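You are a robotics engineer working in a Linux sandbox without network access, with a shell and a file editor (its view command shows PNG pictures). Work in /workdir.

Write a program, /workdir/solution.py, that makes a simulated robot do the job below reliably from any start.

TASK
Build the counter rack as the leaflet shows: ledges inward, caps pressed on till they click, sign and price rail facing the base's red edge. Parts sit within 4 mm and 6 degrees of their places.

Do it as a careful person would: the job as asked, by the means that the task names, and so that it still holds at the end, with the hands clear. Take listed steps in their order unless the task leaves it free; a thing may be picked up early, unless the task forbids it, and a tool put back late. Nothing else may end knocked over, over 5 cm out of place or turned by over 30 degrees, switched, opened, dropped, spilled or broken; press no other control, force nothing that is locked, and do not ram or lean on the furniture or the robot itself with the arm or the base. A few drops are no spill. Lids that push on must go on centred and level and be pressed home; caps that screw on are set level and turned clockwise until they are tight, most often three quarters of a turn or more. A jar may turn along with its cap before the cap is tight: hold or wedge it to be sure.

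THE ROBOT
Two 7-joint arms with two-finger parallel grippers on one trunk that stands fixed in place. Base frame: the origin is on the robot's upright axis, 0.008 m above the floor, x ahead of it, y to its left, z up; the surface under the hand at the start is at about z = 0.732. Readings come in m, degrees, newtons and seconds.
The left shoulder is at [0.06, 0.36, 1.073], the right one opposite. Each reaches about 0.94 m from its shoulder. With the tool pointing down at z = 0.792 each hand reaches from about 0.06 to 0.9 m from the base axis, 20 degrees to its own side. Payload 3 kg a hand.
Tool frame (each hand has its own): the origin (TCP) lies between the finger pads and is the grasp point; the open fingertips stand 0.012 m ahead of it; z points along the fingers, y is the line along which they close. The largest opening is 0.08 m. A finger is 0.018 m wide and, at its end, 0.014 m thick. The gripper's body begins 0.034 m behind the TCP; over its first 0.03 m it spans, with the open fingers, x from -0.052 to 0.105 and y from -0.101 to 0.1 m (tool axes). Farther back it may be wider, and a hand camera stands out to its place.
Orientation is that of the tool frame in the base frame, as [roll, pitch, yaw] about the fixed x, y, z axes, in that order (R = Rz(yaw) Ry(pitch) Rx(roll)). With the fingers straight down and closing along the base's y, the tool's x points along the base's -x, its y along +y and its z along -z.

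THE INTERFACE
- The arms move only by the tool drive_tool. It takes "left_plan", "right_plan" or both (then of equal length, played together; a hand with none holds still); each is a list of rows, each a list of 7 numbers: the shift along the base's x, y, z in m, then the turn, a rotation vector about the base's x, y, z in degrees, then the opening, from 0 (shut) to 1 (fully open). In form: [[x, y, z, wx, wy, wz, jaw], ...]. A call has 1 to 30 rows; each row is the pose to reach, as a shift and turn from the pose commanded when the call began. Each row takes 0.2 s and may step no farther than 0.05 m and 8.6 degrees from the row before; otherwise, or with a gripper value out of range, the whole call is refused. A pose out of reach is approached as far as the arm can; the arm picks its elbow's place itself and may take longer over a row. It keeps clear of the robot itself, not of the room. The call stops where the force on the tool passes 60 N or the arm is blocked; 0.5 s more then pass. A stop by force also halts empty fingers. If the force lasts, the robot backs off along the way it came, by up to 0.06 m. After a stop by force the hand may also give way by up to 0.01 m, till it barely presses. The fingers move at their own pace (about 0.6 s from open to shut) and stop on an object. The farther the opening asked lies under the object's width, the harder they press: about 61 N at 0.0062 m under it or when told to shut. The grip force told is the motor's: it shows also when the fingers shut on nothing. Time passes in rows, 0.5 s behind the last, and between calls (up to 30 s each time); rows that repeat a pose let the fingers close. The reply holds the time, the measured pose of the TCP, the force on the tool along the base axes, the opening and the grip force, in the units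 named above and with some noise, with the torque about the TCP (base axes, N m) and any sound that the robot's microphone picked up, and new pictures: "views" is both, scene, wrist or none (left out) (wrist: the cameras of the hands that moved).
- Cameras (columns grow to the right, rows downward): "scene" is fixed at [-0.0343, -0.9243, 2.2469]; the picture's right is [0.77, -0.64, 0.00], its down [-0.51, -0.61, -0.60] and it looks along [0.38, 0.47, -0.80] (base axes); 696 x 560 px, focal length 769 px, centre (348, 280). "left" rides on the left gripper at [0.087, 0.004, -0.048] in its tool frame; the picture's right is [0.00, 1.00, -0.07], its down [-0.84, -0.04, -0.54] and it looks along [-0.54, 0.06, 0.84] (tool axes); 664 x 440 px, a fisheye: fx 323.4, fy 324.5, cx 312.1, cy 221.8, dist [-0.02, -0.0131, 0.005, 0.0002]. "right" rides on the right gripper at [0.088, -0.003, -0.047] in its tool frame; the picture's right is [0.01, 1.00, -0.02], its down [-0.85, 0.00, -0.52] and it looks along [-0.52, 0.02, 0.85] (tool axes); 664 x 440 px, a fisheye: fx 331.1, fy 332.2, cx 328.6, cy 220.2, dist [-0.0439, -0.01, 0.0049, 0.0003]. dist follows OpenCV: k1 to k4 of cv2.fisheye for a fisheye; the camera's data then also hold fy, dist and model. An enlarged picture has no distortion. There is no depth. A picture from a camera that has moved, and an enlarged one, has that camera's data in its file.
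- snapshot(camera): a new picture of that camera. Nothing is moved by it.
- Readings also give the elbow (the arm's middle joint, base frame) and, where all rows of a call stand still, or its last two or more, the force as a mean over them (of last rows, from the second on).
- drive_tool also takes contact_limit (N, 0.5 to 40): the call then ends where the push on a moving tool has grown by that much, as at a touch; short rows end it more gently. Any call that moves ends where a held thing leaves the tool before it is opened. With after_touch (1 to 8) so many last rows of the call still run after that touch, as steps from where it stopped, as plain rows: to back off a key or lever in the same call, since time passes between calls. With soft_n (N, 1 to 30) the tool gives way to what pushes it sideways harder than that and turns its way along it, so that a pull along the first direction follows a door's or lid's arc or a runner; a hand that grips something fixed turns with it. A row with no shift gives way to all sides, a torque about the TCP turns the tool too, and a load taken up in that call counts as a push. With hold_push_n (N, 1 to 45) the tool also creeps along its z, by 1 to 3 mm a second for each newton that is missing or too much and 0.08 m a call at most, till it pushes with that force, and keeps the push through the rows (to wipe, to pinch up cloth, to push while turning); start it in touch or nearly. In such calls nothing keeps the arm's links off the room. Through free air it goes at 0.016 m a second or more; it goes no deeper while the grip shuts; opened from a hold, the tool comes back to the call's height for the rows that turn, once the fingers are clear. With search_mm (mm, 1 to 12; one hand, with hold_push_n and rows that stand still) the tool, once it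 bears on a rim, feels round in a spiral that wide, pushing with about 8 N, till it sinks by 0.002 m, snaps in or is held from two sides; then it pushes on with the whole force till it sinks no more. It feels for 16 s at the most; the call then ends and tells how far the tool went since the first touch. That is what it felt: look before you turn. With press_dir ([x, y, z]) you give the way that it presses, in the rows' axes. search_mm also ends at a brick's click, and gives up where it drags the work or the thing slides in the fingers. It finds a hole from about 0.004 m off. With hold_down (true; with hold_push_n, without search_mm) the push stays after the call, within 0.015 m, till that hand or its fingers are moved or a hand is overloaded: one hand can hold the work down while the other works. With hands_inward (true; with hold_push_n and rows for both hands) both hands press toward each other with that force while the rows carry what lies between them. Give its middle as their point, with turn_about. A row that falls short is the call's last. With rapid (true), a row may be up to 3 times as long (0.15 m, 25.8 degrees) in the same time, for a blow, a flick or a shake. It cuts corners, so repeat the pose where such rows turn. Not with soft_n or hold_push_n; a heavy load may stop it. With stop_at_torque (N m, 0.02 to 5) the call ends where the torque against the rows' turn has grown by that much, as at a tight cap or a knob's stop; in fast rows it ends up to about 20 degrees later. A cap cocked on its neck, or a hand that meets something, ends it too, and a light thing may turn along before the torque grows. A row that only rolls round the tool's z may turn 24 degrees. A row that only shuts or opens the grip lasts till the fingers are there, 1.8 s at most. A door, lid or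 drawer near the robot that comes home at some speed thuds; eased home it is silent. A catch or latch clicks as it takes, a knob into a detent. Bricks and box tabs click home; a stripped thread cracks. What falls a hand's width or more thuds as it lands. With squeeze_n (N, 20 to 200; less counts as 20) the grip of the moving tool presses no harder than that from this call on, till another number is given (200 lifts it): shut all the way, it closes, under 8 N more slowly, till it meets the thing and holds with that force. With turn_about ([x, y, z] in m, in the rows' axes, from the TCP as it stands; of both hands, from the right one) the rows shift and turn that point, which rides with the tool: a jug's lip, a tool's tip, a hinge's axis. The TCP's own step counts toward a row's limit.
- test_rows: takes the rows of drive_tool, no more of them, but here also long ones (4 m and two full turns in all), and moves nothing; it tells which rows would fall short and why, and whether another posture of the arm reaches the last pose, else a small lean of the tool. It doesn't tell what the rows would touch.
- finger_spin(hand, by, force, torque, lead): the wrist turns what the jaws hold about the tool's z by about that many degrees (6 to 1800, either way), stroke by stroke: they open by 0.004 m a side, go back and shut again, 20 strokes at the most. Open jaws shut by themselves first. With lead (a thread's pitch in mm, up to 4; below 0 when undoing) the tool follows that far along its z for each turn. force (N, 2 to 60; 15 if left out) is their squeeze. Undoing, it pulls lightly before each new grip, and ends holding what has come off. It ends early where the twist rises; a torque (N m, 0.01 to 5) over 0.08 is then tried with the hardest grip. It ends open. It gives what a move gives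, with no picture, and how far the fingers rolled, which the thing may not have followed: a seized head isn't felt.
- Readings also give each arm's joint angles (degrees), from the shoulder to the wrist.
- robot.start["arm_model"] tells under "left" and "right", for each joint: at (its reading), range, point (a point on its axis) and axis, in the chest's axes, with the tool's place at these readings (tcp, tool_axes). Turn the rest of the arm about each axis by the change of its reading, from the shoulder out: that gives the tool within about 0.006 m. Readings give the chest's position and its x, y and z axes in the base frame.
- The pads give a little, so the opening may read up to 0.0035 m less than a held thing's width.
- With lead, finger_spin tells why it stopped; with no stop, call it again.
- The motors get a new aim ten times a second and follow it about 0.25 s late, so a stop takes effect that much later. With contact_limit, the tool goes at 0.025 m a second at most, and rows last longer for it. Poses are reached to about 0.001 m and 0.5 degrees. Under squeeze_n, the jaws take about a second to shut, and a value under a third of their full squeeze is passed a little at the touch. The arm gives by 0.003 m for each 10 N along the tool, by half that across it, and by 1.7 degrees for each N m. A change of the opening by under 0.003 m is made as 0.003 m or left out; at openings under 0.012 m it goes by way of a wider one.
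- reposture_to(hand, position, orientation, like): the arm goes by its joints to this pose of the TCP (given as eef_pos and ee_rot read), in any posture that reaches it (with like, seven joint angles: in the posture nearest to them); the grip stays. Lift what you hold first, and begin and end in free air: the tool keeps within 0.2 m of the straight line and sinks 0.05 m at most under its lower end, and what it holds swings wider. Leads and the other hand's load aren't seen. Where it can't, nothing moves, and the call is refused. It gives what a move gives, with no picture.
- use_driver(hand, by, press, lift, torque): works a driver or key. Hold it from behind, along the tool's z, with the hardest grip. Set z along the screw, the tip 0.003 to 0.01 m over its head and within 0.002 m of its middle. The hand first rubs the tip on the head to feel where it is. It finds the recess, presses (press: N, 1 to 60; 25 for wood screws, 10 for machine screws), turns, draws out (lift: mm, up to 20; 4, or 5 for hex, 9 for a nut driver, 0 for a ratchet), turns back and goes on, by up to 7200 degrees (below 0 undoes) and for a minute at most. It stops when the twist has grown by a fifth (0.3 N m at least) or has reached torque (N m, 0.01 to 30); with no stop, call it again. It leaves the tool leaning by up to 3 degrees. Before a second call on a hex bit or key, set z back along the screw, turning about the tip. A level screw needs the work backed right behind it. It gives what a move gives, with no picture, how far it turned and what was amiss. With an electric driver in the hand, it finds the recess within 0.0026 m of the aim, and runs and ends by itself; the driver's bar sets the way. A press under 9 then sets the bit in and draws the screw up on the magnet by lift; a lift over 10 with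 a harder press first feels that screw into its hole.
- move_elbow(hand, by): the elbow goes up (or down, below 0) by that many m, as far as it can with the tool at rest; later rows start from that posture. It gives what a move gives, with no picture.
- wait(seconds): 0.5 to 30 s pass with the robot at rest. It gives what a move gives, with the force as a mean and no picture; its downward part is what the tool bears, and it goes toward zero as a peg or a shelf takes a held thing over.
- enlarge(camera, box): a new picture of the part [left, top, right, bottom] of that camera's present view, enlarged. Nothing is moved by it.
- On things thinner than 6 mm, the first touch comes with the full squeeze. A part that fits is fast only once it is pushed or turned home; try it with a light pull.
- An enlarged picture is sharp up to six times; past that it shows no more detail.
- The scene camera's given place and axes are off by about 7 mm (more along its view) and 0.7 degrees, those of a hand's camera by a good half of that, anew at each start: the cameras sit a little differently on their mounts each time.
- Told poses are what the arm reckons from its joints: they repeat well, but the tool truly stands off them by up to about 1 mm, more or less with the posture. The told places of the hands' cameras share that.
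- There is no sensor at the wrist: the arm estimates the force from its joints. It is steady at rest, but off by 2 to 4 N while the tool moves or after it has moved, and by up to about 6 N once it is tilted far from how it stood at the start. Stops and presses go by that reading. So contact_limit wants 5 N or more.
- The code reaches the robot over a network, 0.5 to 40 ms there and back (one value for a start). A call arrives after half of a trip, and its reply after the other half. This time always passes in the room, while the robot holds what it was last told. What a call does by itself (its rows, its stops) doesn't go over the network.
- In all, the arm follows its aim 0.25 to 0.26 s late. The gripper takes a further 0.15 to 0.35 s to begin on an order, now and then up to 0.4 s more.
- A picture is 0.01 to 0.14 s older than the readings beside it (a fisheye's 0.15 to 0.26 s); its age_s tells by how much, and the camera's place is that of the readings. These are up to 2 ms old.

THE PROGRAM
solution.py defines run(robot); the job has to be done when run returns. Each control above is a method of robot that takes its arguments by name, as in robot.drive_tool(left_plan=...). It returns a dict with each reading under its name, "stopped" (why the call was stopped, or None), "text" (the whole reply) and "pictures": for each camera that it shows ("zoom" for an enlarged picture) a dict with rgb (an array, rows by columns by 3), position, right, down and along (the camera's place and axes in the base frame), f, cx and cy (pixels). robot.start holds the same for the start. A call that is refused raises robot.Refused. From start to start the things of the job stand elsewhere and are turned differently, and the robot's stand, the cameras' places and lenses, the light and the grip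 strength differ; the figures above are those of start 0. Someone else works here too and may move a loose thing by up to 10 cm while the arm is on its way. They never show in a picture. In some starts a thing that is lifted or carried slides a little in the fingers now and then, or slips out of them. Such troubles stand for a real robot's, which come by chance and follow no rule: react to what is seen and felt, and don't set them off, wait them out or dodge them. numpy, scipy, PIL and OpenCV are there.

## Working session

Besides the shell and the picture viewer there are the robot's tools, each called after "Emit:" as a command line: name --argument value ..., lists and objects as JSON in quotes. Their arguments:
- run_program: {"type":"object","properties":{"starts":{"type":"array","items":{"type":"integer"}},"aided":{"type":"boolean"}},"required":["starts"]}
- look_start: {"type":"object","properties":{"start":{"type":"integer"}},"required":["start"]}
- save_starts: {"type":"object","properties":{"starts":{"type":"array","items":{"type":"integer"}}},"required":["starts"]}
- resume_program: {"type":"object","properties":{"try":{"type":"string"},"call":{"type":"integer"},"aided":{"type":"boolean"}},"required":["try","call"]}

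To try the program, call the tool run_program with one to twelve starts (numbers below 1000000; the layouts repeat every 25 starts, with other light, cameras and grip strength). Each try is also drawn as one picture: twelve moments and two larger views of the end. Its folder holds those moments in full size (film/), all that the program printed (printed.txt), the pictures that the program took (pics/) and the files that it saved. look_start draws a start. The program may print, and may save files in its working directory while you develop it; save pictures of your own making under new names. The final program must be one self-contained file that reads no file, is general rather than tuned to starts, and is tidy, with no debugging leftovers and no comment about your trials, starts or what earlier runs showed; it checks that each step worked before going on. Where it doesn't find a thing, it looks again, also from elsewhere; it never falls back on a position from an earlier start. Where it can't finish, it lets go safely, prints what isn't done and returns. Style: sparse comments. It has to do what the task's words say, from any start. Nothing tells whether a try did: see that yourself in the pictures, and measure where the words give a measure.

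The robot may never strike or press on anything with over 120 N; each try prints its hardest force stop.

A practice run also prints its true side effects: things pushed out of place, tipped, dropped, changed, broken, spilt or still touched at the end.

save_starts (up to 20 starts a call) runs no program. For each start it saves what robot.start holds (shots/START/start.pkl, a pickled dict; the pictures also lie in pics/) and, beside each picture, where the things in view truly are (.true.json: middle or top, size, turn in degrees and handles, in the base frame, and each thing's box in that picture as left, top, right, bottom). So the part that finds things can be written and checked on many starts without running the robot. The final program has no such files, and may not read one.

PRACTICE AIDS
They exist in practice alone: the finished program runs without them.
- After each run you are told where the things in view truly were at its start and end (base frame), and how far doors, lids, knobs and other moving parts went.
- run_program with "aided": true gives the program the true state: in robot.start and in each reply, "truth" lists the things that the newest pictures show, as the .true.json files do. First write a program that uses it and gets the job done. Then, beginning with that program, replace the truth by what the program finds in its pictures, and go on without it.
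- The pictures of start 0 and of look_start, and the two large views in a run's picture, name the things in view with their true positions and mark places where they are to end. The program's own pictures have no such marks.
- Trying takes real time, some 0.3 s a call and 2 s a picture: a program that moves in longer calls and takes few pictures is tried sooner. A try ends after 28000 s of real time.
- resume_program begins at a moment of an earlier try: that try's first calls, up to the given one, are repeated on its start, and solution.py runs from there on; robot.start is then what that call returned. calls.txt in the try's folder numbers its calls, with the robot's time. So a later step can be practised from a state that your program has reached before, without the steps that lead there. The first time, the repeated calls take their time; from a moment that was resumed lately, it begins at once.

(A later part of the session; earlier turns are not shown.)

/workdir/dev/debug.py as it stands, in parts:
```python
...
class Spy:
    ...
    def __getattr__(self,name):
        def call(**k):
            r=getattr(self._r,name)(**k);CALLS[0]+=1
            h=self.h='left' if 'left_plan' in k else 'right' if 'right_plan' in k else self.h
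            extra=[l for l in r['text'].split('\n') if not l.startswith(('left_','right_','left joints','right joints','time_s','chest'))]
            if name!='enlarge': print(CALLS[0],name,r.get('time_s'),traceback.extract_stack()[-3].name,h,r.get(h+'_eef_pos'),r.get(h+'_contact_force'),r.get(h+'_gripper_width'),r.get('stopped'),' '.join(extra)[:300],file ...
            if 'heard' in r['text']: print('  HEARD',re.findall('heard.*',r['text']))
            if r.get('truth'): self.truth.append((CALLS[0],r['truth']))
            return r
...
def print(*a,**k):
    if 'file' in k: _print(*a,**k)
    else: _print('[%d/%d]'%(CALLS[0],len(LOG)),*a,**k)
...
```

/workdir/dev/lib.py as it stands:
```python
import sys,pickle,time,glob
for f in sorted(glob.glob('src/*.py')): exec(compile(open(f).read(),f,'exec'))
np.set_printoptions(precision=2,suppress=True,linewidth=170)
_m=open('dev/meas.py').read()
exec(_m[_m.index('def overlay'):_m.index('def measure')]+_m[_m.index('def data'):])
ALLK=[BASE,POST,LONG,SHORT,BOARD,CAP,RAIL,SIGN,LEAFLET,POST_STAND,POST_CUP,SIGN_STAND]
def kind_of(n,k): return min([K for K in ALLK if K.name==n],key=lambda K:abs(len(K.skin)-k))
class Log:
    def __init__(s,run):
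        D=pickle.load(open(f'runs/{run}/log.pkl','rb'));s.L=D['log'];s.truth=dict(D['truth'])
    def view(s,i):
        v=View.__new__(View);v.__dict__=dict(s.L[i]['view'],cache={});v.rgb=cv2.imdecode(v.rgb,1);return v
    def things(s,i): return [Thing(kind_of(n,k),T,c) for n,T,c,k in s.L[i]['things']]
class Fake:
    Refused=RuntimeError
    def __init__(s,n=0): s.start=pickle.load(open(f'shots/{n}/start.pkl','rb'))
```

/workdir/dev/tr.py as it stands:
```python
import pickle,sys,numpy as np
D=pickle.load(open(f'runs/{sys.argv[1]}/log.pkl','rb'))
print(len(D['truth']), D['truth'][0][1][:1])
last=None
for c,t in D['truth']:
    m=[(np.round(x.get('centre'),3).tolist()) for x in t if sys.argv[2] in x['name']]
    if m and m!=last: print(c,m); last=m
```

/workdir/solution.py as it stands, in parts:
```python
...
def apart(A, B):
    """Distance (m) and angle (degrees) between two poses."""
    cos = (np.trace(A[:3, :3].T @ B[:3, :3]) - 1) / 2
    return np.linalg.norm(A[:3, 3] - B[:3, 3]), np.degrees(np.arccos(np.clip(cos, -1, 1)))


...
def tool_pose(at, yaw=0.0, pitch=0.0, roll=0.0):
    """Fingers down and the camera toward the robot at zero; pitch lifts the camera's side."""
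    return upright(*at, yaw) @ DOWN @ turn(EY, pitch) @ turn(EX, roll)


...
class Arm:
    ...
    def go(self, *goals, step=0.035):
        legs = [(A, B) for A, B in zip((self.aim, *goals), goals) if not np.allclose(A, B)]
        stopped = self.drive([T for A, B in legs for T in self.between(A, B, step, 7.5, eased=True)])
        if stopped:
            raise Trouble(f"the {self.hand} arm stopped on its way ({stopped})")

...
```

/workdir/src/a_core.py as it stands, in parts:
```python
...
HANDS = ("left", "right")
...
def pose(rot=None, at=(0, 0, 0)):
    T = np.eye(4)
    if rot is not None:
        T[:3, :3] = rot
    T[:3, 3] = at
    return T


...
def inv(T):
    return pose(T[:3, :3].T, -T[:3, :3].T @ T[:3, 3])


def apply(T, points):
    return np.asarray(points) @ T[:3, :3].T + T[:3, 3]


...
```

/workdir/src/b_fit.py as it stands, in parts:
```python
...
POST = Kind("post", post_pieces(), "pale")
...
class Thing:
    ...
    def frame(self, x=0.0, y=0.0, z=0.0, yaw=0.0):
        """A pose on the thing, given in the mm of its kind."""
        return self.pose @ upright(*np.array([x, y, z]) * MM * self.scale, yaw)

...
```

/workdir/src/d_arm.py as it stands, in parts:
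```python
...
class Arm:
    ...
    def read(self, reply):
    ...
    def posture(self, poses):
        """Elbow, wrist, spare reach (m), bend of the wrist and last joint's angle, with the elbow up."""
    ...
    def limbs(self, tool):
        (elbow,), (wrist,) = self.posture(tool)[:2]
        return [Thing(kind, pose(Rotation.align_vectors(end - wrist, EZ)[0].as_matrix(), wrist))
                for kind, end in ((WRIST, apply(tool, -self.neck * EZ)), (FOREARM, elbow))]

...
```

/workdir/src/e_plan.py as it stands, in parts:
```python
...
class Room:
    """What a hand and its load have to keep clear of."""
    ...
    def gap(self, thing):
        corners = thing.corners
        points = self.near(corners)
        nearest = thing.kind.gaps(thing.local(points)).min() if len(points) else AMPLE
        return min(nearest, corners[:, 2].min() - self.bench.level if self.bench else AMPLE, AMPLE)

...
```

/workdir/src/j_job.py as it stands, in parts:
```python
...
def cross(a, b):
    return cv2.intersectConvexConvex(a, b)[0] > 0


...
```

```bash
cd /workdir; grep -v '^\s*$' runs/014_start0/printed.txt | cut -c1-170 | head -90
```

```text
[68/22]    confirm post 0.95 [0.43 0.1 ] 0.46
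[68/22]    confirm post 0.93 [0.19 0.22] 0.24
[68/22]    confirm post 0.91 [0.39 0.07] 0.45
[68/22]    confirm post 0.92 [0.35 0.14] 0.06
[68/22]    confirm post 0.95 [-0. -0.] 0.0
[68/22]    confirm post 0.93 [ 0. -0.] 0.0
[68/22]    confirm post 0.91 [-0.  0.] 0.01
[68/22]    confirm post 0.92 [ 0. -0.] 0.0
[68/22] base [ 0.76 -0.06] [array([ 0.67, -0.04]), array([ 0.67, -0.04])] 0.3
[68/22] aside long beam right [ 0.61 -0.08] [ 0.55 -0.51]
[71/23]    confirm long beam 0.91 [-0.05 -0.06] 0.04
[74/23]    width 4.3 5.0
[78/24]    grip 0.97 [0.97] [ 0.41  0.05 -0.13] [-0.08  0.03  0.02]
[84/25]    confirm long beam 0.93 [-0.11 -0.16] 0.08
[84/25] aside long beam right [ 0.54 -0.06] [ 0.57 -0.55]
[87/26]    confirm long beam 0.96 [-0.01 -0.13] 0.01
[90/26]    width 4.3 5.0
[94/27]    grip 0.94 [0.94] [ 0.6   0.14 -0.14] [-0.14  0.39 -0.02]
[100/28]    confirm long beam 0.93 [0.35 0.57] 0.55
[104/29]    confirm base 0.81 [-0.3   0.57] 0.04
[107/29]    width 26.5 26.7
[110/30]    confirm base 0.87 [-1.13 -1.47] 0.13
[115/30]    width 26.5 26.7
[128/32]    rack 0.86 [-0.38 -0.79] 0.04
[128/32]    costs [[0.1, 0.1, 0.7, 0.1], [0.1, 0.1, 0.7, 0.1], [0.1, 0.1, 1.0, 0.1], [0.1, 0.1, 0.7, 0.1]]
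[128/32] post 1 right [ 0.7  -0.49] [  0.     0.   167.31] [ 0.  0. -1.]
[131/33]    confirm post 0.97 [-0.58  0.1 ] 0.07
[134/33]    width 17.5 18.0
[141/35]    track 0.93 0.77 [ 0.42 -0.04] 0.09 0.03
[141/35]    slid? 0.87
[141/35]    grip 0.85 [0.96 0.76] [-0.02  0.08  0.02] [ 0.23 -0.12  0.06]
[143/35]    leg 0 [-0.09 -0.37  0.01] [-0.23  0.09 -0.14] [ 0.9 -0.9 -0.7]
[146/37]    track 0.92 0.77 [-0.    0.24] 0.01 0.06
[146/37]    grip 0.90 [0.95 0.84] [-0.02  0.07  0.29] [0.   0.06 0.11]
[148/37]    leg 1 [-0.39 -0.17  0.53] [-0.23  0.15 -0.26] [ 0.3 -0.2 -0.6]
[153/39]    seated post 1 0.89 [-0.69 -0.14 -0.31] [-0.04  0.1   0.13]
[153/39]    costs [[0.1, 0.7, 0.1], [0.1, 1.0, 0.1], [0.1, 0.7, 0.1]]
[153/39] post 2 right [ 0.69 -0.55] [  0.     0.   167.31] [ 0.  0. -1.]
[156/40]    confirm post 0.98 [ 0.06 -0.07] 0.32
[159/40]    width 17.5 18.0
[165/42]    track 0.89 0.68 [-0.68 -0.28] 0.05 0.07
[165/42]    slid? 0.79
[165/42]    grip 0.79 [0.8  0.51] [-0.16  0.17  3.74] [ 0.21  0.09 -0.1 ]
[170/42]    leg 0 [ 0.03 -1.3   0.02] [-0.46 -0.04  0.27] [ 1.1 -0.1 -1.4]
[173/44]    track 0.83 0.71 [0.43 0.15] 0.03 0.06
[173/44]    slid? 0.78
[173/44]    grip 0.78 [0.95 0.67] [-0.48 -0.22 -0.26] [-0.01  0.04 -0.19]
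[178/44]    leg 1 [-0.1  -0.27  0.27] [-0.05  0.19  0.03] [-2.5  1.5 -0.8]
[183/46]    seated post 2 0.86 [-0.57  0.32 -0.68] [ 0.01  0.13 -0.24]
[183/46]    costs [[1.0, 0.1], [0.7, 0.1]]
[183/46] post 3 right [ 0.76 -0.5 ] [  1.81   0.   170.08] [-0.26  0.   -0.97]
[186/47]    confirm post 0.96 [-0.37 -0.16] 0.11
[189/47]    width 17.5 18.0
[194/49]    track 0.84 0.66 [ 0.03 -0.06] 0.05 0.06
[194/49]    slid? 0.86
[194/49]    grip 0.86 [0.93 0.8 ] [ 0.88 -0.09 -0.21] [-0.14 -0.09  0.17]
[198/49]    leg 0 [-0.74  0.45 -0.2 ] [0.09 0.28 0.19] [-0.7  0.8 -0.4]
[201/51]    track 0.84 0.65 [-0.19 -0.26] 0.01 0.05
[201/51]    grip 0.88 [0.96 0.83] [-1.26  0.11  0.41] [-0.02  0.16  0.01]
[204/51]    leg 1 [ 0.28 -0.57 -0.24] [-0.08  0.04  0.14] [ 0.  -0.9  0.6]
[209/53]    seated post 3 0.92 [ 0.06 -0.23 -0.83] [ 0.06 -0.03  0.7 ]
[209/53]    costs [[0.1]]
[209/53] post 4 right [ 0.75 -0.56] [  0.     0.   167.31] [ 0.  0. -1.]
[212/54]    confirm post 0.98 [-0.33 -0.23] 0.32
[215/54]    width 17.5 18.0
[216/54] TROUBLE a post slipped out of the fingers
[228/57]    confirm post 0.41 [ 0.53 -0.13] 0.71
[228/57] rejected post 0.33 [ 0.52 -0.34]
[228/57] rejected post 0.32 [ 0.52 -0.34]
[228/57] rejected post 0.37 [ 0.51 -0.35]
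[228/57] rejected post 0.42 [ 0.56 -0.39]
[228/57] rejected post 0.33 [ 0.56 -0.39]
[228/57] rejected post 0.4 [ 0.56 -0.39]
[228/57] rejected post 0.37 [ 0.53 -0.61]
[290/77] rejected post 0.54 [ 0.93 -0.14]
[290/77] rejected post 0.47 [ 0.93 -0.14]
[290/77] rejected post 0.47 [ 0.92 -0.11]
[290/77] rejected post 0.47 [ 0.92 -0.11]
[290/77] rejected post 0.35 [ 0.84 -0.05]
[290/77] rejected post 0.36 [ 0.88 -0.04]
[290/77] rejected post 0.47 [ 0.92 -0.02]
[290/77] Traceback (most recent call last):
  File "solution.py", line 2048, in build
    self.advance(seats) if self.site is not None else self.prepare_site()
    ~~~~~~~~~~~~^^^^^^^
  File "solution.py", line 2026, in advance
    self.take(arm, thing, grasp)
    ~~~~~~~~~^^^^^^^^^^^^^^^^^^^
  File "solution.py", line 1693, in take
    arm.go(raised(arm.aim, 0.035), step=8 * MM)
```

```bash
cd /workdir && for s in 26 4 9; do echo == $s; grep -v '^\s*$' runs/014_start$s/printed.txt | grep -E "TROUBLE|touch|slid|HEARD|pressed" | cut -c1-150 | head -14; done
```

```text
== 26
[320/78]    slid? 0.87
[554/136]    slid? 0.64
[562/138]    slid? 0.53
[586/143] TROUBLE the rack has moved
== 4
[228/59]    slid? 0.84
[236/61]    slid? 0.84
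[265/68]    slid? 0.85
[315/80]    slid? 0.88
[343/87]    slid? 0.9
[411/105]    slid? 0.85
[416/107]    slid? 0.85
[459/119]    slid? 0.81
[464/121]    slid? 0.72
[467/121]    touch [-0.4  0.4 -0.3] [-0.07  0.67 12.5 ]
[483/126] TROUBLE the rack is not where it was
[496/130] TROUBLE a long beam is not where it was
[519/136] TROUBLE the rack has moved
== 9
[187/45]    slid? 0.73
[195/47]    slid? 0.78
[268/66]    slid? 0.82
[309/75]    slid? 0.81
[335/80]    touch [ 0.3  0.5 -0.5] [  0.86  -0.1  103.69]
[337/80] TROUBLE the lower rear beam does not go in
[349/84]    slid? 0.91
[356/86]    slid? 0.88
[377/91] TROUBLE the rack has moved
[421/100] TROUBLE a board slipped out of the fingers
[445/106]    slid? 0.82
[516/124]    slid? 0.88
[521/126]    slid? 0.8
[539/131] TROUBLE the rack has moved
```

```bash
cd /workdir && p(){ grep -v '^\s*$' runs/014_start$1/printed.txt | cut -c1-150; }; p 26 | tail -52; echo; p 4 | tail -58 | head -40
```

```text
[544/134]    confirm board 0.85 [0.27 0.38] 0.31
[547/134]    width 11.8 11.7
[554/136]    track 0.87 0.25 [-1.31 -1.36] 10.27 12.56
[554/136]    slid? 0.64
[554/136]    grip 0.60 [0.88 0.26] [-0.47  0.16 -0.01] [ 0.02  0.25 -0.04]
[559/136]    leg 0 [ 0.16 -0.07  0.48] [0.08 0.29 0.02] [0.8 0.5 0.3]
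[562/138]    track 0.59 0.18 [-0.01 -0.86] 17.68 21.57
[562/138]    slid? 0.53
[562/138]    grip 0.52 [0.66 0.34] [2.3  0.29 0.33] [-0.02 -0.7  -0.15]
[567/138]    leg 1 [ 0.11 -0.16  0.27] [-0.12 -0.01  0.07] [0.2 1.6 0.2]
[572/140]    seated upper board 0.7 [ 0.58 -2.51 -1.44] [ 0.36  0.08 -0.08]
[572/140]    costs [[99, 99, 99, 99], [99, 99, 99, 99], [99, 99, 99, 99], [99, 99, 99, 99]]
[572/140] cap 1 right [ 0.7  -0.19] [ 0.    0.   15.32] [ 0.  0. -1.]
[576/141]    confirm cap 0.96 [-0.2   0.21] 0.1
[579/141]    width 22.3 22.7
[586/143]    track 0.00 0.00 [0.83 2.43] 30.12 36.43
[586/143] TROUBLE the rack has moved
[593/145]    rack 0.0 [1.57 4.38] 49.62
[593/145] Traceback (most recent call last):
  File "solution.py", line 2048, in build
    self.advance(seats) if self.site is not None else self.prepare_site()
    ~~~~~~~~~~~~^^^^^^^
  File "solution.py", line 2030, in advance
    self.mount(arm, seat, symmetry)
    ~~~~~~~~~~^^^^^^^^^^^^^^^^^^^^^
  File "solution.py", line 1772, in mount
    self.insert(arm, seat, symmetry, passed)
    ~~~~~~~~~~~^^^^^^^^^^^^^^^^^^^^^^^^^^^^^
  File "solution.py", line 1736, in insert
    self.line_up(arm)
    ~~~~~~~~~~~~^^^^^
  File "solution.py", line 1728, in line_up
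    raise Trouble("the rack has moved")
<run_path>.Trouble: the rack has moved
During handling of the above exception, another exception occurred:
Traceback (most recent call last):
  File "solution.py", line 2101, in run
    try: _run(spy)
         ~~~~^^^^^
  File "solution.py", line 2062, in run
    Job(robot).build()
    ~~~~~~~~~~~~~~~~^^
  File "solution.py", line 2054, in build
    self.recover()
    ~~~~~~~~~~~~^^
  File "solution.py", line 2041, in recover
    self.check_rack()
    ~~~~~~~~~~~~~~~^^
  File "solution.py", line 1647, in check_rack
    raise Trouble("the rack is not where it was")
<run_path>.Trouble: the rack is not where it was
real 832 cpu 67 mem 433

[459/119]    grip 0.80 [0.79 0.81] [-0.45 -0.01  1.55] [-0.2   0.25  0.03]
[461/119]    leg 0 [-0.52 -0.59 -0.5 ] [ 0.08 -0.05  0.13] [-0.4  1.2  0.6]
[464/121]    track 0.58 0.41 [0.62 0.56] 0.0 0.0
[464/121]    slid? 0.72
[464/121]    grip 0.65 [0.66 0.6 ] [ 0.78 -0.4   1.11] [-0.12  1.    0.12]
[467/121]    touch [-0.4  0.4 -0.3] [-0.07  0.67 12.5 ]
[468/121]    leg 1 [0.34 0.57 0.05] [-0.14  0.35  0.18] [0.  0.7 1.2]
[473/123]    seated upper front beam 0.83 [ 0.55  1.64 -4.67] [-1.2   0.28  0.84]
[483/126]    rack 0.49 [ 0.95 -1.62] 0.0
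[483/126] TROUBLE the rack is not where it was
[492/129]    confirm base 0.6 [ 0.13 -0.07] 0.0
[492/129]    costs [[0.3]]
[492/129] upper rear beam right [ 0.69 -0.44] [-24.27   0.    21.16] [ 0.  0. -1.]
[496/130]    confirm long beam 0.16 [-1.11 -1.57] 179.87
[496/130] TROUBLE a long beam is not where it was
[506/133]    confirm long beam 0.27 [-1.59 -0.62] 177.75
[506/133] found long beam [ 0.77 -0.43  0.75] 0.0
[506/133]    costs [[0.3]]
[506/133] upper rear beam right [ 0.77 -0.43] [-24.27   0.    21.16] [ 0.  0. -1.]
[509/134]    confirm long beam 0.91 [0.28 0.44] 0.04
[513/134]    width 4.2 5.1
[519/136]    track 0.35 0.26 [-2.16  1.88] 0.0 0.0
[519/136] TROUBLE the rack has moved
[526/138]    rack 0.36 [2.28 1.84] 0.0
[526/138] Traceback (most recent call last):
  File "solution.py", line 2048, in build
    self.advance(seats) if self.site is not None else self.prepare_site()
    ~~~~~~~~~~~~^^^^^^^
  File "solution.py", line 2030, in advance
    self.mount(arm, seat, symmetry)
    ~~~~~~~~~~^^^^^^^^^^^^^^^^^^^^^
  File "solution.py", line 1772, in mount
    self.insert(arm, seat, symmetry, passed)
    ~~~~~~~~~~~^^^^^^^^^^^^^^^^^^^^^^^^^^^^^
  File "solution.py", line 1736, in insert
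    self.line_up(arm)
    ~~~~~~~~~~~~^^^^^
  File "solution.py", line 1728, in line_up
    raise Trouble("the rack has moved")
<run_path>.Trouble: the rack has moved
```

View /workdir/runs/014_start26/film.png

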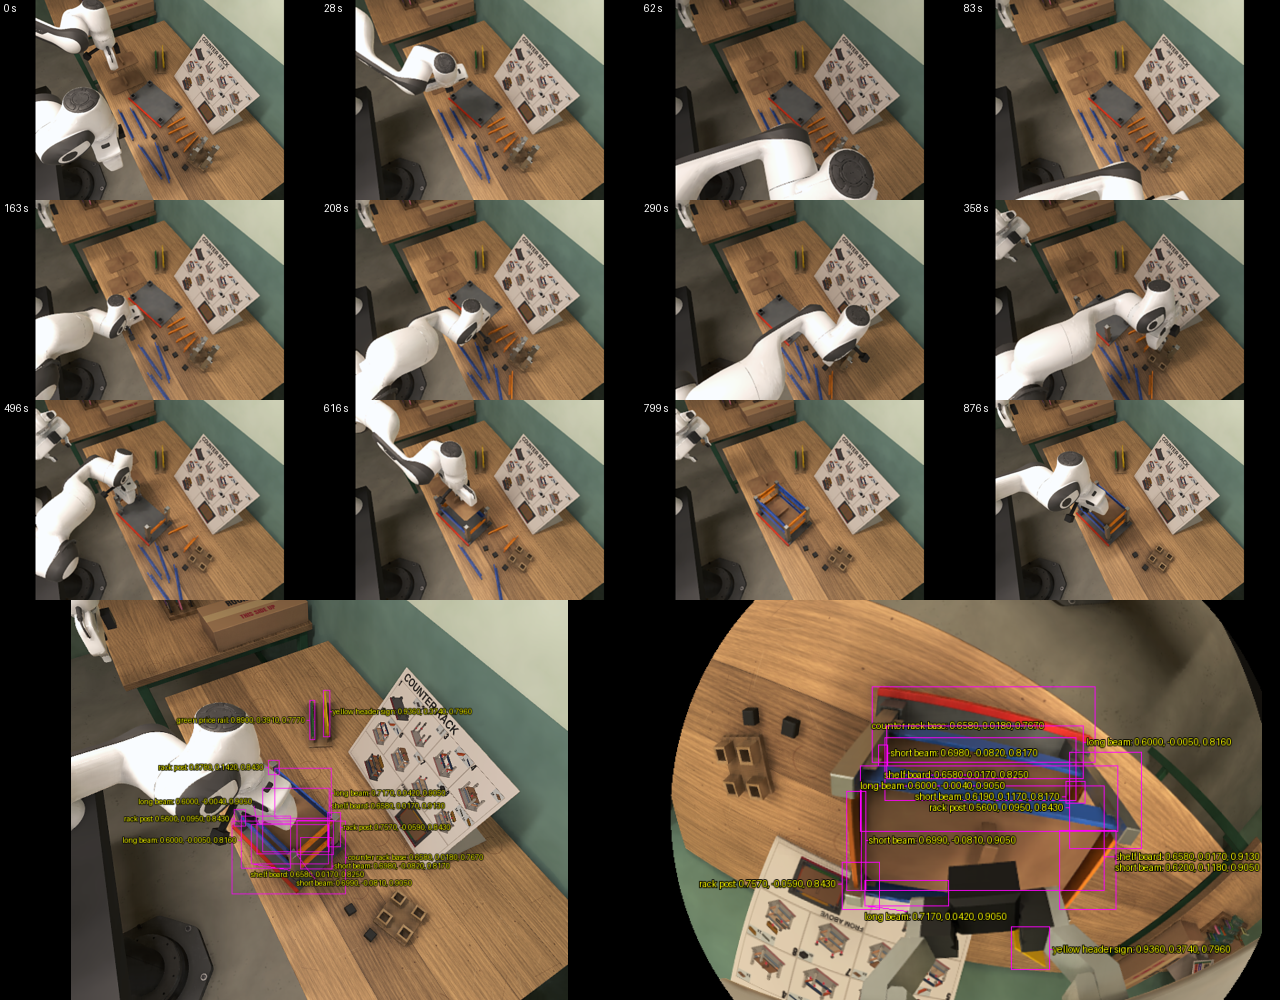

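```bash
cd /workdir && grep -E "^(46[5-8]) " runs/014_start4/trace.txt | cut -c1-420; grep -E "^(33[3-8]|42[01]) " runs/014_start9/trace.txt | cut -c1-420;  grep -E "^(21[5-7]) " runs/014_start0/trace.txt | cut -c1-420; grep -v '^\s*$' runs/014_start9/printed.txt | cut -c1-130 | awk -F'[][/]' '$2>=255 && $2<=440' | grep -v costs
```

```text
465 drive_tool 730.1 drive right [0.5679, -0.0075, 0.9533] [0.0, 0.5, -0.5] 0.0042 None 
466 drive_tool 730.8 drive right [0.5681, -0.0078, 0.9532] [-0.2, 0.6, -0.4] 0.0042 None 
467 drive_tool 733.4 drive right [0.568, -0.007, 0.9241] [-0.4, 0.4, -0.3] 0.0042 stopped in row 10 (right hand): the force on the tool changed by as much as was asked; the commanded pose now lies on the row's line, as far along as the tool got stopped in row 10 (right hand): the force on the tool changed by as much as was asked; the commanded pose now lies on the row's line, as far along as the tool got
468 drive_tool 734.7 drive right [0.5688, -0.0081, 0.9115] [0.0, 0.7, 1.2] 0.0042 None 
333 drive_tool 502.4 drive right [0.7367, 0.0114, 0.9712] [1.0, -0.2, 0.4] 0.005 None 
334 drive_tool 503.1 drive right [0.7376, 0.0109, 0.9721] [1.2, 0.2, 0.0] 0.005 None 
335 drive_tool 505.4 drive right [0.7381, 0.0112, 0.9483] [0.3, 0.5, -0.5] 0.005 stopped in row 9 (right hand): the force on the tool changed by as much as was asked; the commanded pose now lies on the row's line, as far along as the tool got stopped in row 9 (right hand): the force on the tool changed by as much as was asked; the commanded pose now lies on the row's line, as far along as the tool got
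336 drive_tool 506.5 drive right [0.7373, 0.0112, 0.9458] [0.7, 0.3, -0.4] 0.005 stopped in row 3 (right hand): the force on the tool changed by as much as was asked; the commanded pose now lies on the row's line, as far along as the tool got stopped in row 3 (right hand): the force on the tool changed by as much as was asked; the commanded pose now lies on the row's line, as far along as the tool got
337 drive_tool 508.1 drive right [0.7371, 0.0113, 0.9723] [1.3, -0.1, -0.5] 0.005 None 
338 drive_tool 511.0 drive left [0.3792, 0.5506, 1.0996] [-2.3, -0.2, 0.7] 0.0799 None 
420 drive_tool 636.4 drive left [0.6934, 0.2262, 0.8046] [-1.3, -0.7, -1.2] 0.0122 None 
421 drive_tool 638.0 drive left [0.6924, 0.2257, 0.8911] [-1.8, 0.2, -0.8] 0.0 stopped in row 4 (left hand): the held thing left the tool; the commanded pose is now the measured one stopped in row 4 (left hand): the held thing left the tool; the commanded pose is now the measured one
215 drive_tool 333.8 drive right [0.7514, -0.558, 0.9125] [0.2, -1.3, 1.2] 0.0175 None 
216 drive_tool 335.4 drive right [0.7512, -0.558, 0.9472] [1.5, -0.6, -2.3] 0.0 stopped in row 7 (right hand): the held thing left the tool; the commanded pose is now the measured one stopped in row 7 (right hand): the held thing left the tool; the commanded pose is now the measured one
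217 drive_tool 336.5 drive right [0.7512, -0.558, 0.9472] [1.3, -0.3, -2.1] 0.0129 None 
[256/63]    seated post 3 0.92 [ 0.19 -0.5  -0.25] [-0.07 -0.07  0.01]
[256/63] lower right beam right [ 0.8  -0.24] [-38.38   0.    29.  ] [-0.34  0.   -0.94]
[259/64]    confirm short beam 0.97 [-0.33 -0.19] 0.12
[263/64]    width 4.0 5.1
[268/66]    track 0.82 0.79 [0.38 0.16] 0.19 0.13
[268/66]    slid? 0.82
[268/66]    grip 0.81 [0.78 0.82] [ 0.73  0.12 -0.16] [-0.08 -0.06 -0.37]
[271/66]    leg 0 [-0.14 -0.39  0.72] [ 0.04 -0.27  0.2 ] [0.7 0.2 1.2]
[274/68]    track 0.80 0.82 [ 0.01 -0.11] 0.13 0.14
[274/68]    grip 0.88 [0.86 0.84] [-0.42 -0.   -0.08] [-0.17 -0.09 -0.09]
[279/68]    leg 1 [-0.31  0.9  -0.39] [0.04 0.33 0.26] [ 0.4 -0.4 -0.4]
[280/68]    leg 2 [ 0.38 -0.01 -0.65] [0.04 0.33 0.26] [-0.1  0.5  0.8]
[285/70]    seated lower right beam 0.96 [ 0.65 -0.31  0.2 ] [0.11 0.01 0.01]
[285/70] lower left beam right [ 0.82 -0.29] [-35.91   0.    31.23] [-0.26  0.   -0.97]
[288/71]    confirm short beam 0.93 [-0.22  0.02] 0.01
[294/71]    width 3.6 5.1
[300/73]    track 0.74 0.84 [0.1 0.7] 0.01 0.07
[300/73]    grip 0.87 [0.86 0.83] [-0.16  0.03  0.69] [-0.4  -0.04  0.16]
[306/73]    leg 0 [-0.22  0.22  0.17] [-0.05 -0.06 -0.26] [-0.7  1.7  2.5]
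[309/75]    track 0.85 0.49 [-0.38 -0.05] 0.04 0.09
[309/75]    slid? 0.81
[309/75]    grip 0.81 [0.92 0.59] [-1.18  0.22  1.1 ] [-0.24 -0.29 -0.22]
[314/75]    leg 1 [0.13 0.33 0.59] [ 0.24 -0.26 -0.03] [0.1 0.6 2. ]
[315/75]    leg 2 [-0.06  0.13 -0.07] [ 0.23 -0.26 -0.03] [ 0.1 -0.2  2. ]
[320/77]    seated lower left beam 0.97 [-0.37 -0.21 -0.14] [0.15 0.08 0.24]
[320/77] lower rear beam right [ 0.6  -0.31] [20.97  0.   20.33] [ 0.5  -0.   -0.87]
[323/78]    confirm long beam 0.96 [ 0.36 -0.19] 0.01
[326/78]    width 5.0 5.1
[332/80]    track 0.58 0.41 [ 2.19 -1.09] 0.23 0.13
[332/80]    grip 0.93 [0.95 0.84] [ 0.71 -0.14 -1.46] [-0.34  0.03 -0.15]
[335/80]    touch [ 0.3  0.5 -0.5] [  0.86  -0.1  103.69]
[336/80]    leg 0 [ -0.34  -0.13 101.44] [-0.15  0.68  0.08] [ 0.7  0.3 -0.4]
[337/80] TROUBLE the lower rear beam does not go in
[344/82]    rack 0.81 [5.32 4.3 ] 2.93
[349/84]    track 0.77 0.80 [ 0.54 -0.15] 0.02 0.09
[349/84]    slid? 0.91
[349/84]    grip 0.91 [0.95 0.8 ] [-1.12 -0.11  0.82] [ 0.01 -1.29  0.03]
[353/84]    leg 0 [0.4  0.06 0.37] [ 0.07 -0.28 -0.  ] [-0.5  0.8  1.9]
[356/86]    track 0.76 0.78 [-0.28 -0.29] 0.01 0.09
[356/86]    slid? 0.88
[356/86]    grip 0.88 [0.94 0.75] [-0.14  0.16  0.08] [-0.03  0.38 -0.01]
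[358/86]    leg 1 [ 0.46 -0.02 -0.89] [-0.05 -0.76 -0.07] [-0.9  1.2  0. ]
[359/86]    leg 2 [0.28 0.2  0.21] [ 0.03 -0.76 -0.02] [-1.1  0.9  3.2]
[364/88]    seated lower front beam 0.9 [ 0.72  0.44 -0.54] [ 0.16 -0.01 -0.11]
[364/88] lower rear beam right [ 0.65 -0.33] [20.97  0.   20.33] [ 0.5  -0.   -0.87]
[367/89]    confirm long beam 0.97 [ 0.22 -0.03] 0.03
[371/89]    width 5.0 5.1
[377/91]    track 0.42 0.33 [-0.3   0.49] 0.01 0.35
[377/91] TROUBLE the rack has moved
[384/93]    rack 0.82 [2.94 6.72] 0.62
[389/95]    track 0.77 0.82 [-0.07 -0.58] 0.24 0.16
[389/95]    grip 0.96 [0.94 0.93] [ 0.71  0.07 -0.89] [-0.03  0.13 -0.1 ]
[395/95]    leg 0 [ 0.16  0.78 -0.02] [ 0.07 -0.03  0.15] [ 0.2 -1.5  0.5]
[398/97]    track 0.71 0.79 [-0.49  0.72] 0.05 0.12
[398/97]    grip 0.96 [0.94 0.93] [-0.53  0.1   0.62] [ 0.05 -0.02  0.09]
[403/97]    leg 1 [ 0.59  0.7  -0.16] [ 0.24 -0.01  0.14] [ 1.4 -1.2  0.4]
[404/97]    leg 2 [0.06 0.24 0.33] [ 0.24 -0.01  0.14] [ 0.5 -0.6  2.2]
[409/99]    seated lower rear beam 0.85 [-0.16  0.31 -0.54] [ 0.95 -0.02  0.1 ]
[409/99] lower board left [0.69 0.23] [ 0.    0.   29.43] [ 0.  0. -1.]
[413/100]    confirm board 0.81 [ 0.39 -0.29] 0.05
[419/100]    width 12.2 12.2
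[421/100] TROUBLE a board slipped out of the fingers
[432/103]    confirm board 0.31 [-2.15 -4.15] 2.12
[432/103] found board [0.69 0.23 0.75] 0.0
[432/103] lower board left [0.69 0.23] [ 0.    0.   29.43] [ 0.  0. -1.]
[435/104]    confirm board 0.84 [ 0.24 -0.27] 0.02
[438/104]    width 12.2 12.2
```

```bash
cd /workdir && sed -i "s/,r.get('stopped'),' '.join(extra)\[:300\]/,' '.join(extra)[:300]/" dev/debug.py; awk '($1>=320 && $1<=331)||($1>=364&&$1<=376)' runs/014_start9/trace.txt | cut -c1-120; python3 dev/tr.py 014_start9 "rack base" | tail -12 | cut -c1-200
```

```text
321 drive_tool 482.4 drive right [0.5976, -0.3347, 0.8008] [-0.3, 0.5, 2.7] 0.0137 None the right forearm leant on somet
322 wait 483.4 glance right [0.5979, -0.3344, 0.8012] [-0.2, 0.5, 2.7] 0.0137 None the right forearm leant on something,
324 drive_tool 484.8 drive right [0.5982, -0.3349, 0.7851] [-0.6, 0.4, 2.9] 0.0176 None the right forearm leant on somet
325 drive_tool 486.3 drive right [0.5982, -0.3347, 0.7607] [-0.9, 0.9, 3.1] 0.0176 None 
326 drive_tool 487.4 drive right [0.5985, -0.3345, 0.7612] [-0.7, 0.7, 3.2] 0.005 None 
327 drive_tool 489.3 drive right [0.5981, -0.3345, 0.796] [-0.8, 0.8, -0.4] 0.005 None 
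328 drive_tool 496.6 drive right [0.6902, -0.1029, 0.9978] [-0.3, 0.6, 0.0] 0.005 None 
329 drive_tool 500.4 drive right [0.7354, 0.0117, 0.9729] [2.1, 0.4, 0.7] 0.005 None 
330 wait 501.4 look_together right [0.7353, 0.0118, 0.9728] [2.1, 0.3, 0.6] 0.005 None 
365 drive_tool 556.1 drive right [0.6526, -0.3544, 0.7996] [-0.9, 0.6, 1.4] 0.013 None the right forearm leant on someth
366 wait 557.1 glance right [0.6533, -0.3536, 0.7998] [-0.8, 0.4, 1.9] 0.013 None 
368 drive_tool 558.5 drive right [0.6533, -0.354, 0.7839] [-1.1, 1.1, 2.3] 0.018 None the right forearm leant on somethi
369 drive_tool 559.2 drive right [0.6537, -0.3535, 0.7841] [-1.3, 1.1, 2.1] 0.018 None the right forearm leant on someth
370 drive_tool 560.7 drive right [0.6545, -0.3535, 0.7604] [-1.5, 0.7, 3.2] 0.018 None the right forearm leant on someth
371 drive_tool 561.9 drive right [0.6544, -0.3536, 0.7605] [-1.5, 0.8, 3.2] 0.005 None the right forearm leant on someth
372 drive_tool 563.8 drive right [0.654, -0.353, 0.7957] [-1.3, 0.1, -1.0] 0.005 None the right forearm leant on somethi
373 drive_tool 570.6 drive right [0.7141, -0.0955, 0.9692] [0.1, -0.6, -0.6] 0.005 None 
374 drive_tool 573.4 drive right [0.7416, 0.0196, 0.9718] [1.3, -0.7, 0.0] 0.005 None 
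375 wait 574.4 look_together right [0.7415, 0.0197, 0.9718] [1.4, -0.6, 0.0] 0.005 None 
546 [{'name': 'shelf board', 'centre': [0.677, 0.39, 0.757], 'size': [0.222, 0.13, 0.036], 'yaw': 4.0, 'tilt': 0, 'foot_top_z': [0.739, 0.775]}]
1 [[0.753, -0.01, 0.761]]
129 [[0.752, -0.01, 0.761]]
135 [[0.649, -0.01, 0.761]]
136 [[0.647, -0.01, 0.761]]
321 [[0.651, -0.008, 0.761]]
324 [[0.654, -0.007, 0.761]]
365 [[0.656, -0.001, 0.761]]
372 [[0.657, 0.001, 0.761]]
```

```bash
cd /workdir && export OMP_NUM_THREADS=1; grep -h "leant" runs/01*/trace.txt | cut -c80-330 | sort | uniq -c | sort -rn | head -3; grep -c leant runs/01*/trace.txt; cat > dev/t2.py <<'E'
exec(open('dev/lib.py').read())
arms={h:Arm(Fake(9),h) for h in HANDS}
def meet(s1,s2):
    A=[];b=[]
    for s in (s1,s2):
        ax=s[3:];p=np.cross(ax,s[:3]);M=np.eye(3)-np.outer(ax,ax);A.append(M);b.append(M@p)
    return np.linalg.lstsq(np.vstack(A),np.concatenate(b),rcond=None)[0]
G=Log('014_start9')
for i in range(20,len(G.L)):
    d=G.L[i]['view'];a=arms[d['hand']];S=d['screws'];e,w,sp,bend,spin=a.posture(d['tool'])
    if G.L[i]['by'][-1]=='glance':
        th=G.things(i);posts=[t for t in th if t.kind is POST];R=Room(posts)
        print(i,d['hand'][0],d['tool'][:3,3],d['tool'][:3,2],'elb',((meet(S[3],S[4])-e[0])*1e3).round(),'wr',((meet(S[4],S[5])-w[0])*1e3).round(),'bend',bend.round(),'spin',spin.round(),[round(R.gap(l)*1e3) for l in a.limbs(d['tool'])+[Thing(a.body,d['tool'])]] if i in(77,88) else '')
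for i in (77,88):
    d=G.L[i]['view'];S=d['screws'];w=meet(S[4],S[5]);F=pose(np.column_stack([np.cross(S[5,3:],S[4,3:]),S[5,3:],S[4,3:]]),w)
    tops=np.array([t.frame(z=174)[:3,3] for t in G.things(i) if t.kind is POST]);k=np.argmin(np.linalg.norm(tops-w,axis=1))
    print('wrist',w,'top in link5',apply(inv(F),tops[k])*1e3,'in tool',apply(inv(d['tool']),tops[k])*1e3,'wrist in tool',apply(inv(d['tool']),w)*1e3,'ax6',d['tool'][:3,:3].T@S[5,3:],'ax5',d['tool'][:3,:3].T@S[4,3:])
print(a.neck,a.crank)
E
python3 dev/t2.py
```

```text
      1 one the right forearm leant on something, up to 5 N
      1 9 None right joints allow a turn about the tool's z of: [320.0, -60.0] the right forearm leant on something, up to 25 N
      1 8 None the right forearm leant on something, up to 5 N
runs/010_start0/trace.txt:3
runs/012_start1/trace.txt:0
runs/012_start2/trace.txt:0
runs/012_start3/trace.txt:0
runs/012_start4/trace.txt:0
runs/012_start5/trace.txt:0
runs/012_start6/trace.txt:0
runs/012_start7/trace.txt:0
runs/012_start8/trace.txt:0
runs/014_start0/trace.txt:0
runs/014_start26/trace.txt:3
runs/014_start4/trace.txt:0
runs/014_start9/trace.txt:12
20 r [ 0.78 -0.38  1.04] [ 0. -0. -1.] elb [ 14. -45.  33.] wr [  1. -10.  -1.] bend [71.] spin [59.] 
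21 r [ 0.76 -0.46  1.04] [ 0.  0. -1.] elb [  7. -72.  27.] wr [ -1. -16.   0.] bend [69.] spin [-28.] 
22 r [ 0.59 -0.28  0.8 ] [-0.05 -0.17 -0.98] elb [  51. -103.   -1.] wr [ 17. -23.   3.] bend [33.] spin [-49.] 
23 r [ 0.56 -0.35  0.8 ] [-0.   -0.18 -0.98] elb [ 38. -99.   0.] wr [ 15. -22.   4.] bend [25.] spin [-65.] 
24 r [ 0.56 -0.35  0.8 ] [-0.   -0.18 -0.98] elb [ 38. -98.   1.] wr [ 15. -22.   4.] bend [25.] spin [-66.] 
25 r [ 0.56 -0.07  0.8 ] [-0. -0. -1.] elb [  97. -115.  -15.] wr [ 32. -31.  -0.] bend [29.] spin [-55.] 
26 r [ 0.6  -0.35  0.8 ] [-0. -0. -1.] elb [  31. -143.  -13.] wr [ 14. -43.  -0.] bend [25.] spin [-89.] 
27 r [ 0.6  -0.35  0.8 ] [-0. -0. -1.] elb [  30. -141.  -12.] wr [ 13. -44.  -0.] bend [25.] spin [-89.] 
28 r [ 0.6  -0.05  0.8 ] [-0. -0. -1.] elb [  94. -114.  -15.] wr [ 29. -30.   0.] bend [34.] spin [-51.] 
29 r [ 0.56 -0.59  0.8 ] [-0. -0. -1.] elb [ -31. -135.  -10.] wr [ -7. -43.  -0.] bend [26.] spin [-115.] 
30 r [ 0.56 -0.59  0.8 ] [-0. -0. -1.] elb [ -30. -133.   -8.] wr [ -7. -43.   0.] bend [26.] spin [-114.] 
31 l [0.68 0.11 0.81] [-0.  0. -1.] elb [ 27. -17.  27.] wr [-0. -1.  0.] bend [41.] spin [-68.] 
32 r [ 0.68 -0.13  0.81] [-0.  0. -1.] elb [-25. 137. -11.] wr [-5. 37.  1.] bend [40.] spin [-70.] 
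33 r [ 0.66 -0.02  0.97] [ 0.05 -0.26 -0.96] elb [-52. 124.  -6.] wr [-15.  26.  -8.] bend [68.] spin [-60.] 
34 r [ 0.58 -0.02  0.96] [-0. -0. -1.] elb [-76. 173. -37.] wr [-14.  41.   1.] bend [51.] spin [33.] 
35 r [ 0.77 -0.43  0.96] [-0.01 -0.   -1.  ] elb [ 35. 124.  -5.] wr [ 8. 29. -0.] bend [62.] spin [-132.] 
42 r [ 0.81 -0.47  0.96] [ 0.  0. -1.] elb [ 45. 136. -44.] wr [11. 31.  0.] bend [68.] spin [44.] 
49 r [ 0.83 -0.39  0.96] [-0.01  0.   -1.  ] elb [ 22. 102.  -2.] wr [ 4. 24.  0.] bend [70.] spin [-130.] 
56 r [ 0.86 -0.43  0.96] [ 0.21 -0.27 -0.94] elb [ 29. 160. -74.] wr [  8.  45. -11.] bend [54.] spin [60.] 
63 r [ 0.76 -0.23  0.81] [-0.34  0.03 -0.94] elb [ -4. 114. -32.] wr [ 1. 26.  1.] bend [81.] spin [13.] 
70 r [ 0.78 -0.29  0.81] [-0.26  0.01 -0.96] elb [  3. 114. -31.] wr [ 2. 27.  0.] bend [77.] spin [4.] 
77 r [ 0.6  -0.34  0.8 ] [-0.   -0.5  -0.87] elb [ -51.  270. -126.] wr [-25.  72. -42.] bend [44.] spin [-44.] [25, 25, 25]
80 r [ 0.64 -0.    1.05] [-0.14  0.23 -0.96] elb [-50. 186. -62.] wr [-5. 33.  9.] bend [68.] spin [82.] 
81 r [ 0.53 -0.02  1.01] [ 0.25 -0.01 -0.97] elb [-131.  247. -123.] wr [-27.  67.  -7.] bend [40.] spin [48.] 
88 r [ 0.65 -0.35  0.8 ] [ 0.02 -0.5  -0.87] elb [-21. 233. -83.] wr [-22.  60. -34.] bend [45.] spin [-51.] [25, 25, 25]
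91 r [0.64 0.   1.04] [-0.13  0.22 -0.97] elb [-48. 165. -39.] wr [-6. 30.  8.] bend [68.] spin [82.] 
92 r [ 0.54 -0.01  1.01] [ 0.26 -0.   -0.97] elb [-117.  214.  -76.] wr [-28.  60.  -8.] bend [39.] spin [48.] 
99 l [0.69 0.23 0.81] [ 0.01 -0.   -1.  ] elb [ 23. -46.  22.] wr [ -2. -12.   0.] bend [37.] spin [-81.] 
100 l [0.7  0.28 1.01] [ 0.04  0.26 -0.97] elb [ 14. -39.  33.] wr [-2. -7. -2.] bend [61.] spin [-81.] 
101 l [0.65 0.19 1.01] [-0.2  -0.16 -0.97] elb [ 10. -54.  31.] wr [ -0. -10.   2.] bend [70.] spin [47.] 
102 l [0.52 0.29 0.95] [ 0.24 -0.09 -0.97] elb [37. 19. 22.] wr [ 1. 12. -0.] bend [19.] spin [-19.] 
103 l [0.69 0.23 0.81] [-0. -0. -1.] elb [ 20. -57.  21.] wr [ -2. -15.   0.] bend [37.] spin [-80.] 
114 r [ 0.82 -0.33  0.8 ] [-0.01 -0.   -1.  ] elb [ 10. 129. -30.] wr [ 5. 32. -0.] bend [55.] spin [10.] 
121 r [ 0.8  -0.19  0.8 ] [-0.01 -0.   -1.  ] elb [-17. 134. -39.] wr [-1. 33.  1.] bend [55.] spin [17.] 
128 r [ 0.56 -0.34  0.8 ] [-0.   -0.34 -0.94] elb [-13. 218. -55.] wr [-19.  70. -25.] bend [33.] spin [-50.] 
131 r [ 0.66 -0.01  1.04] [-0.05 -0.25 -0.97] elb [-53. 127. -21.] wr [-14.  29.  -6.] bend [86.] spin [-45.] 
132 r [0.59 0.02 1.03] [ 0. -0. -1.] elb [-85. 196. -72.] wr [-15.  43.   1.] bend [63.] spin [55.] 
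wrist [ 0.51 -0.22  0.97] top in link5 [-34.61 108.52  21.47] in tool [-116.64   22.92 -214.58] wrist in tool [ -19.63   85.88 -206.81] ax6 [-0.98 -0.22 -0.  ] ax5 [ 0.15 -0.66  0.74]
wrist [ 0.56 -0.24  0.97] top in link5 [-22.19 124.49  -5.69] in tool [-134.78   52.68 -226.25] wrist in tool [ -14.3    86.71 -207.54] ax6 [-0.99 -0.17 -0.  ] ax5 [ 0.1  -0.62  0.78]
0.20709999999999984 0.08813443766048558
```

```bash
cd /workdir && cat > dev/e6.py <<'E'

import pickle
def run(robot):
    np.set_printoptions(precision=2,suppress=True,linewidth=170)
    L,R=Arm(robot,'left'),Arm(robot,'right');L.go(tool_pose((0.38,0.55,1.1)));log=[]
    def dev(): 
        e=np.array(R.reply['right_elbow']);return ((e-R.posture(R.pose)[0][0])*1e3).round()
    for at,yaw,pitch in [((.65,-.1,1.05),0,0),((.65,-.1,1.05),180,0),((.6,-.35,1.0),90,-30),((.72,0,1.03),90,30),((.72,.1,1.03),180,20),((.6,-.35,1.0),-90,-30),((.55,-.1,.9),-90,0),((.55,-.1,.9),90,0),((.58,.1,1.0),0,20),((.75,-.45,1.05),180,0)]:
        q0=R.reply['right_joint angles'];A=R.aim
        R.go(tool_pose(at,yaw,pitch));d0=dev();t=R.reply['time_s'];q1=R.reply['right_joint angles']
        try: R.read(robot.move_elbow(hand='right',by=0.3))
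        except robot.Refused as e: print(e)
        log.append((A,R.aim,q0,q1,R.reply['right_joint angles']))
        print(d0,dev(),'%.1f s'%(R.reply['time_s']-t),np.array(apart(R.aim,R.pose))*(1e3,1),[l for l in R.reply['text'].split('\n') if not l.startswith(('left','right','time_s','chest'))])
    pickle.dump(log,open('log.pkl','wb'))
E
cat src/*.py dev/e6.py > solution.py
```

```text
(no output)
```

Emit:
run_program --starts '[0]' --aided true

```text
start 0: the program crashed; ended at 23 s after 8 calls; force stops 0; side effects: none; picture: runs/015_start0/film.png
truly, at the start (base frame, m): shelf board middle [0.717, 0.346, 0.75], turned -7.0 degrees; yellow header sign middle [0.902, 0.23, 0.784], turned -94.0 degrees; green price rail middle [0.852, 0.233, 0.764], turned -94.0 degrees; shelf board middle [0.695, 0.176, 0.75], turned -7.0 degrees; counter rack base middle [0.756, -0.057, 0.753], turned -96.0 degrees; long beam middle [0.618, -0.079, 0.744], turned -103.0 degrees; long beam middle [0.547, -0.064, 0.744], turned -100.0 degrees; short beam middle [0.756, -0.251, 0.744], turned -1.0 degrees; short beam middle [0.753, -0.306, 0.744], turned -9.0 degrees; short beam middle [0.741, -0.345, 0.744], turned -2.0 degrees; long beam middle [0.58, -0.376, 0.744], turned -114.0 degrees; long beam middle [0.532, -0.3, 0.744], turned -100.0 degrees; short beam middle [0.735, -0.407, 0.744], turned -35.0 degrees; rack post middle [0.755, -0.493, 0.831], turned 83.0 degrees; rack post middle [0.701, -0.486, 0.831], turned -7.0 degrees; rack post middle [0.757, -0.554, 0.831], turned -7.0 degrees
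truly, at the end (base frame, m): shelf board middle [0.717, 0.346, 0.75], turned -7.0 degrees; yellow header sign middle [0.902, 0.23, 0.784], turned -94.0 degrees; green price rail middle [0.852, 0.233, 0.764], turned -94.0 degrees; shelf board middle [0.695, 0.176, 0.75], turned -7.0 degrees; counter rack base middle [0.756, -0.057, 0.753], turned -96.0 degrees; long beam middle [0.618, -0.079, 0.744], turned -103.0 degrees; long beam middle [0.547, -0.064, 0.744], turned -100.0 degrees; short beam middle [0.756, -0.251, 0.744], turned -1.0 degrees; short beam middle [0.753, -0.306, 0.744], turned -9.0 degrees; short beam middle [0.741, -0.345, 0.744], turned -2.0 degrees; long beam middle [0.58, -0.376, 0.744], turned -114.0 degrees; long beam middle [0.532, -0.3, 0.744], turned -100.0 degrees; short beam middle [0.735, -0.407, 0.744], turned -35.0 degrees; rack post middle [0.755, -0.493, 0.831], turned 83.0 degrees; rack post middle [0.701, -0.486, 0.831], turned -7.0 degrees; rack post middle [0.757, -0.554, 0.831], turned -7.0 degrees
[  8. -15.  -0.] [  7. -15.  -1.] 0.8 s [0.51 0.1 ] []
[ 20. -43.  -5.] [  5. -13.  -1.] 1.3 s [0.64 0.2 ] []
[-0.  1. -1.] [-0.  1. -1.] 0.8 s [0.22 0.26] []
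Traceback (most recent call last):
  File "solution.py", line 2072, in run
    R.go(tool_pose(at,yaw,pitch));d0=dev();t=R.reply['time_s'];q1=R.reply['right_joint angles']
    ~~~~^^^^^^^^^^^^^^^^^^^^^^^^^
  File "solution.py", line 1029, in go
    raise Trouble(f"the {self.hand} arm stopped on its way ({stopped})")
<run_path>.Trouble: the right arm stopped on its way (out of reach)
```

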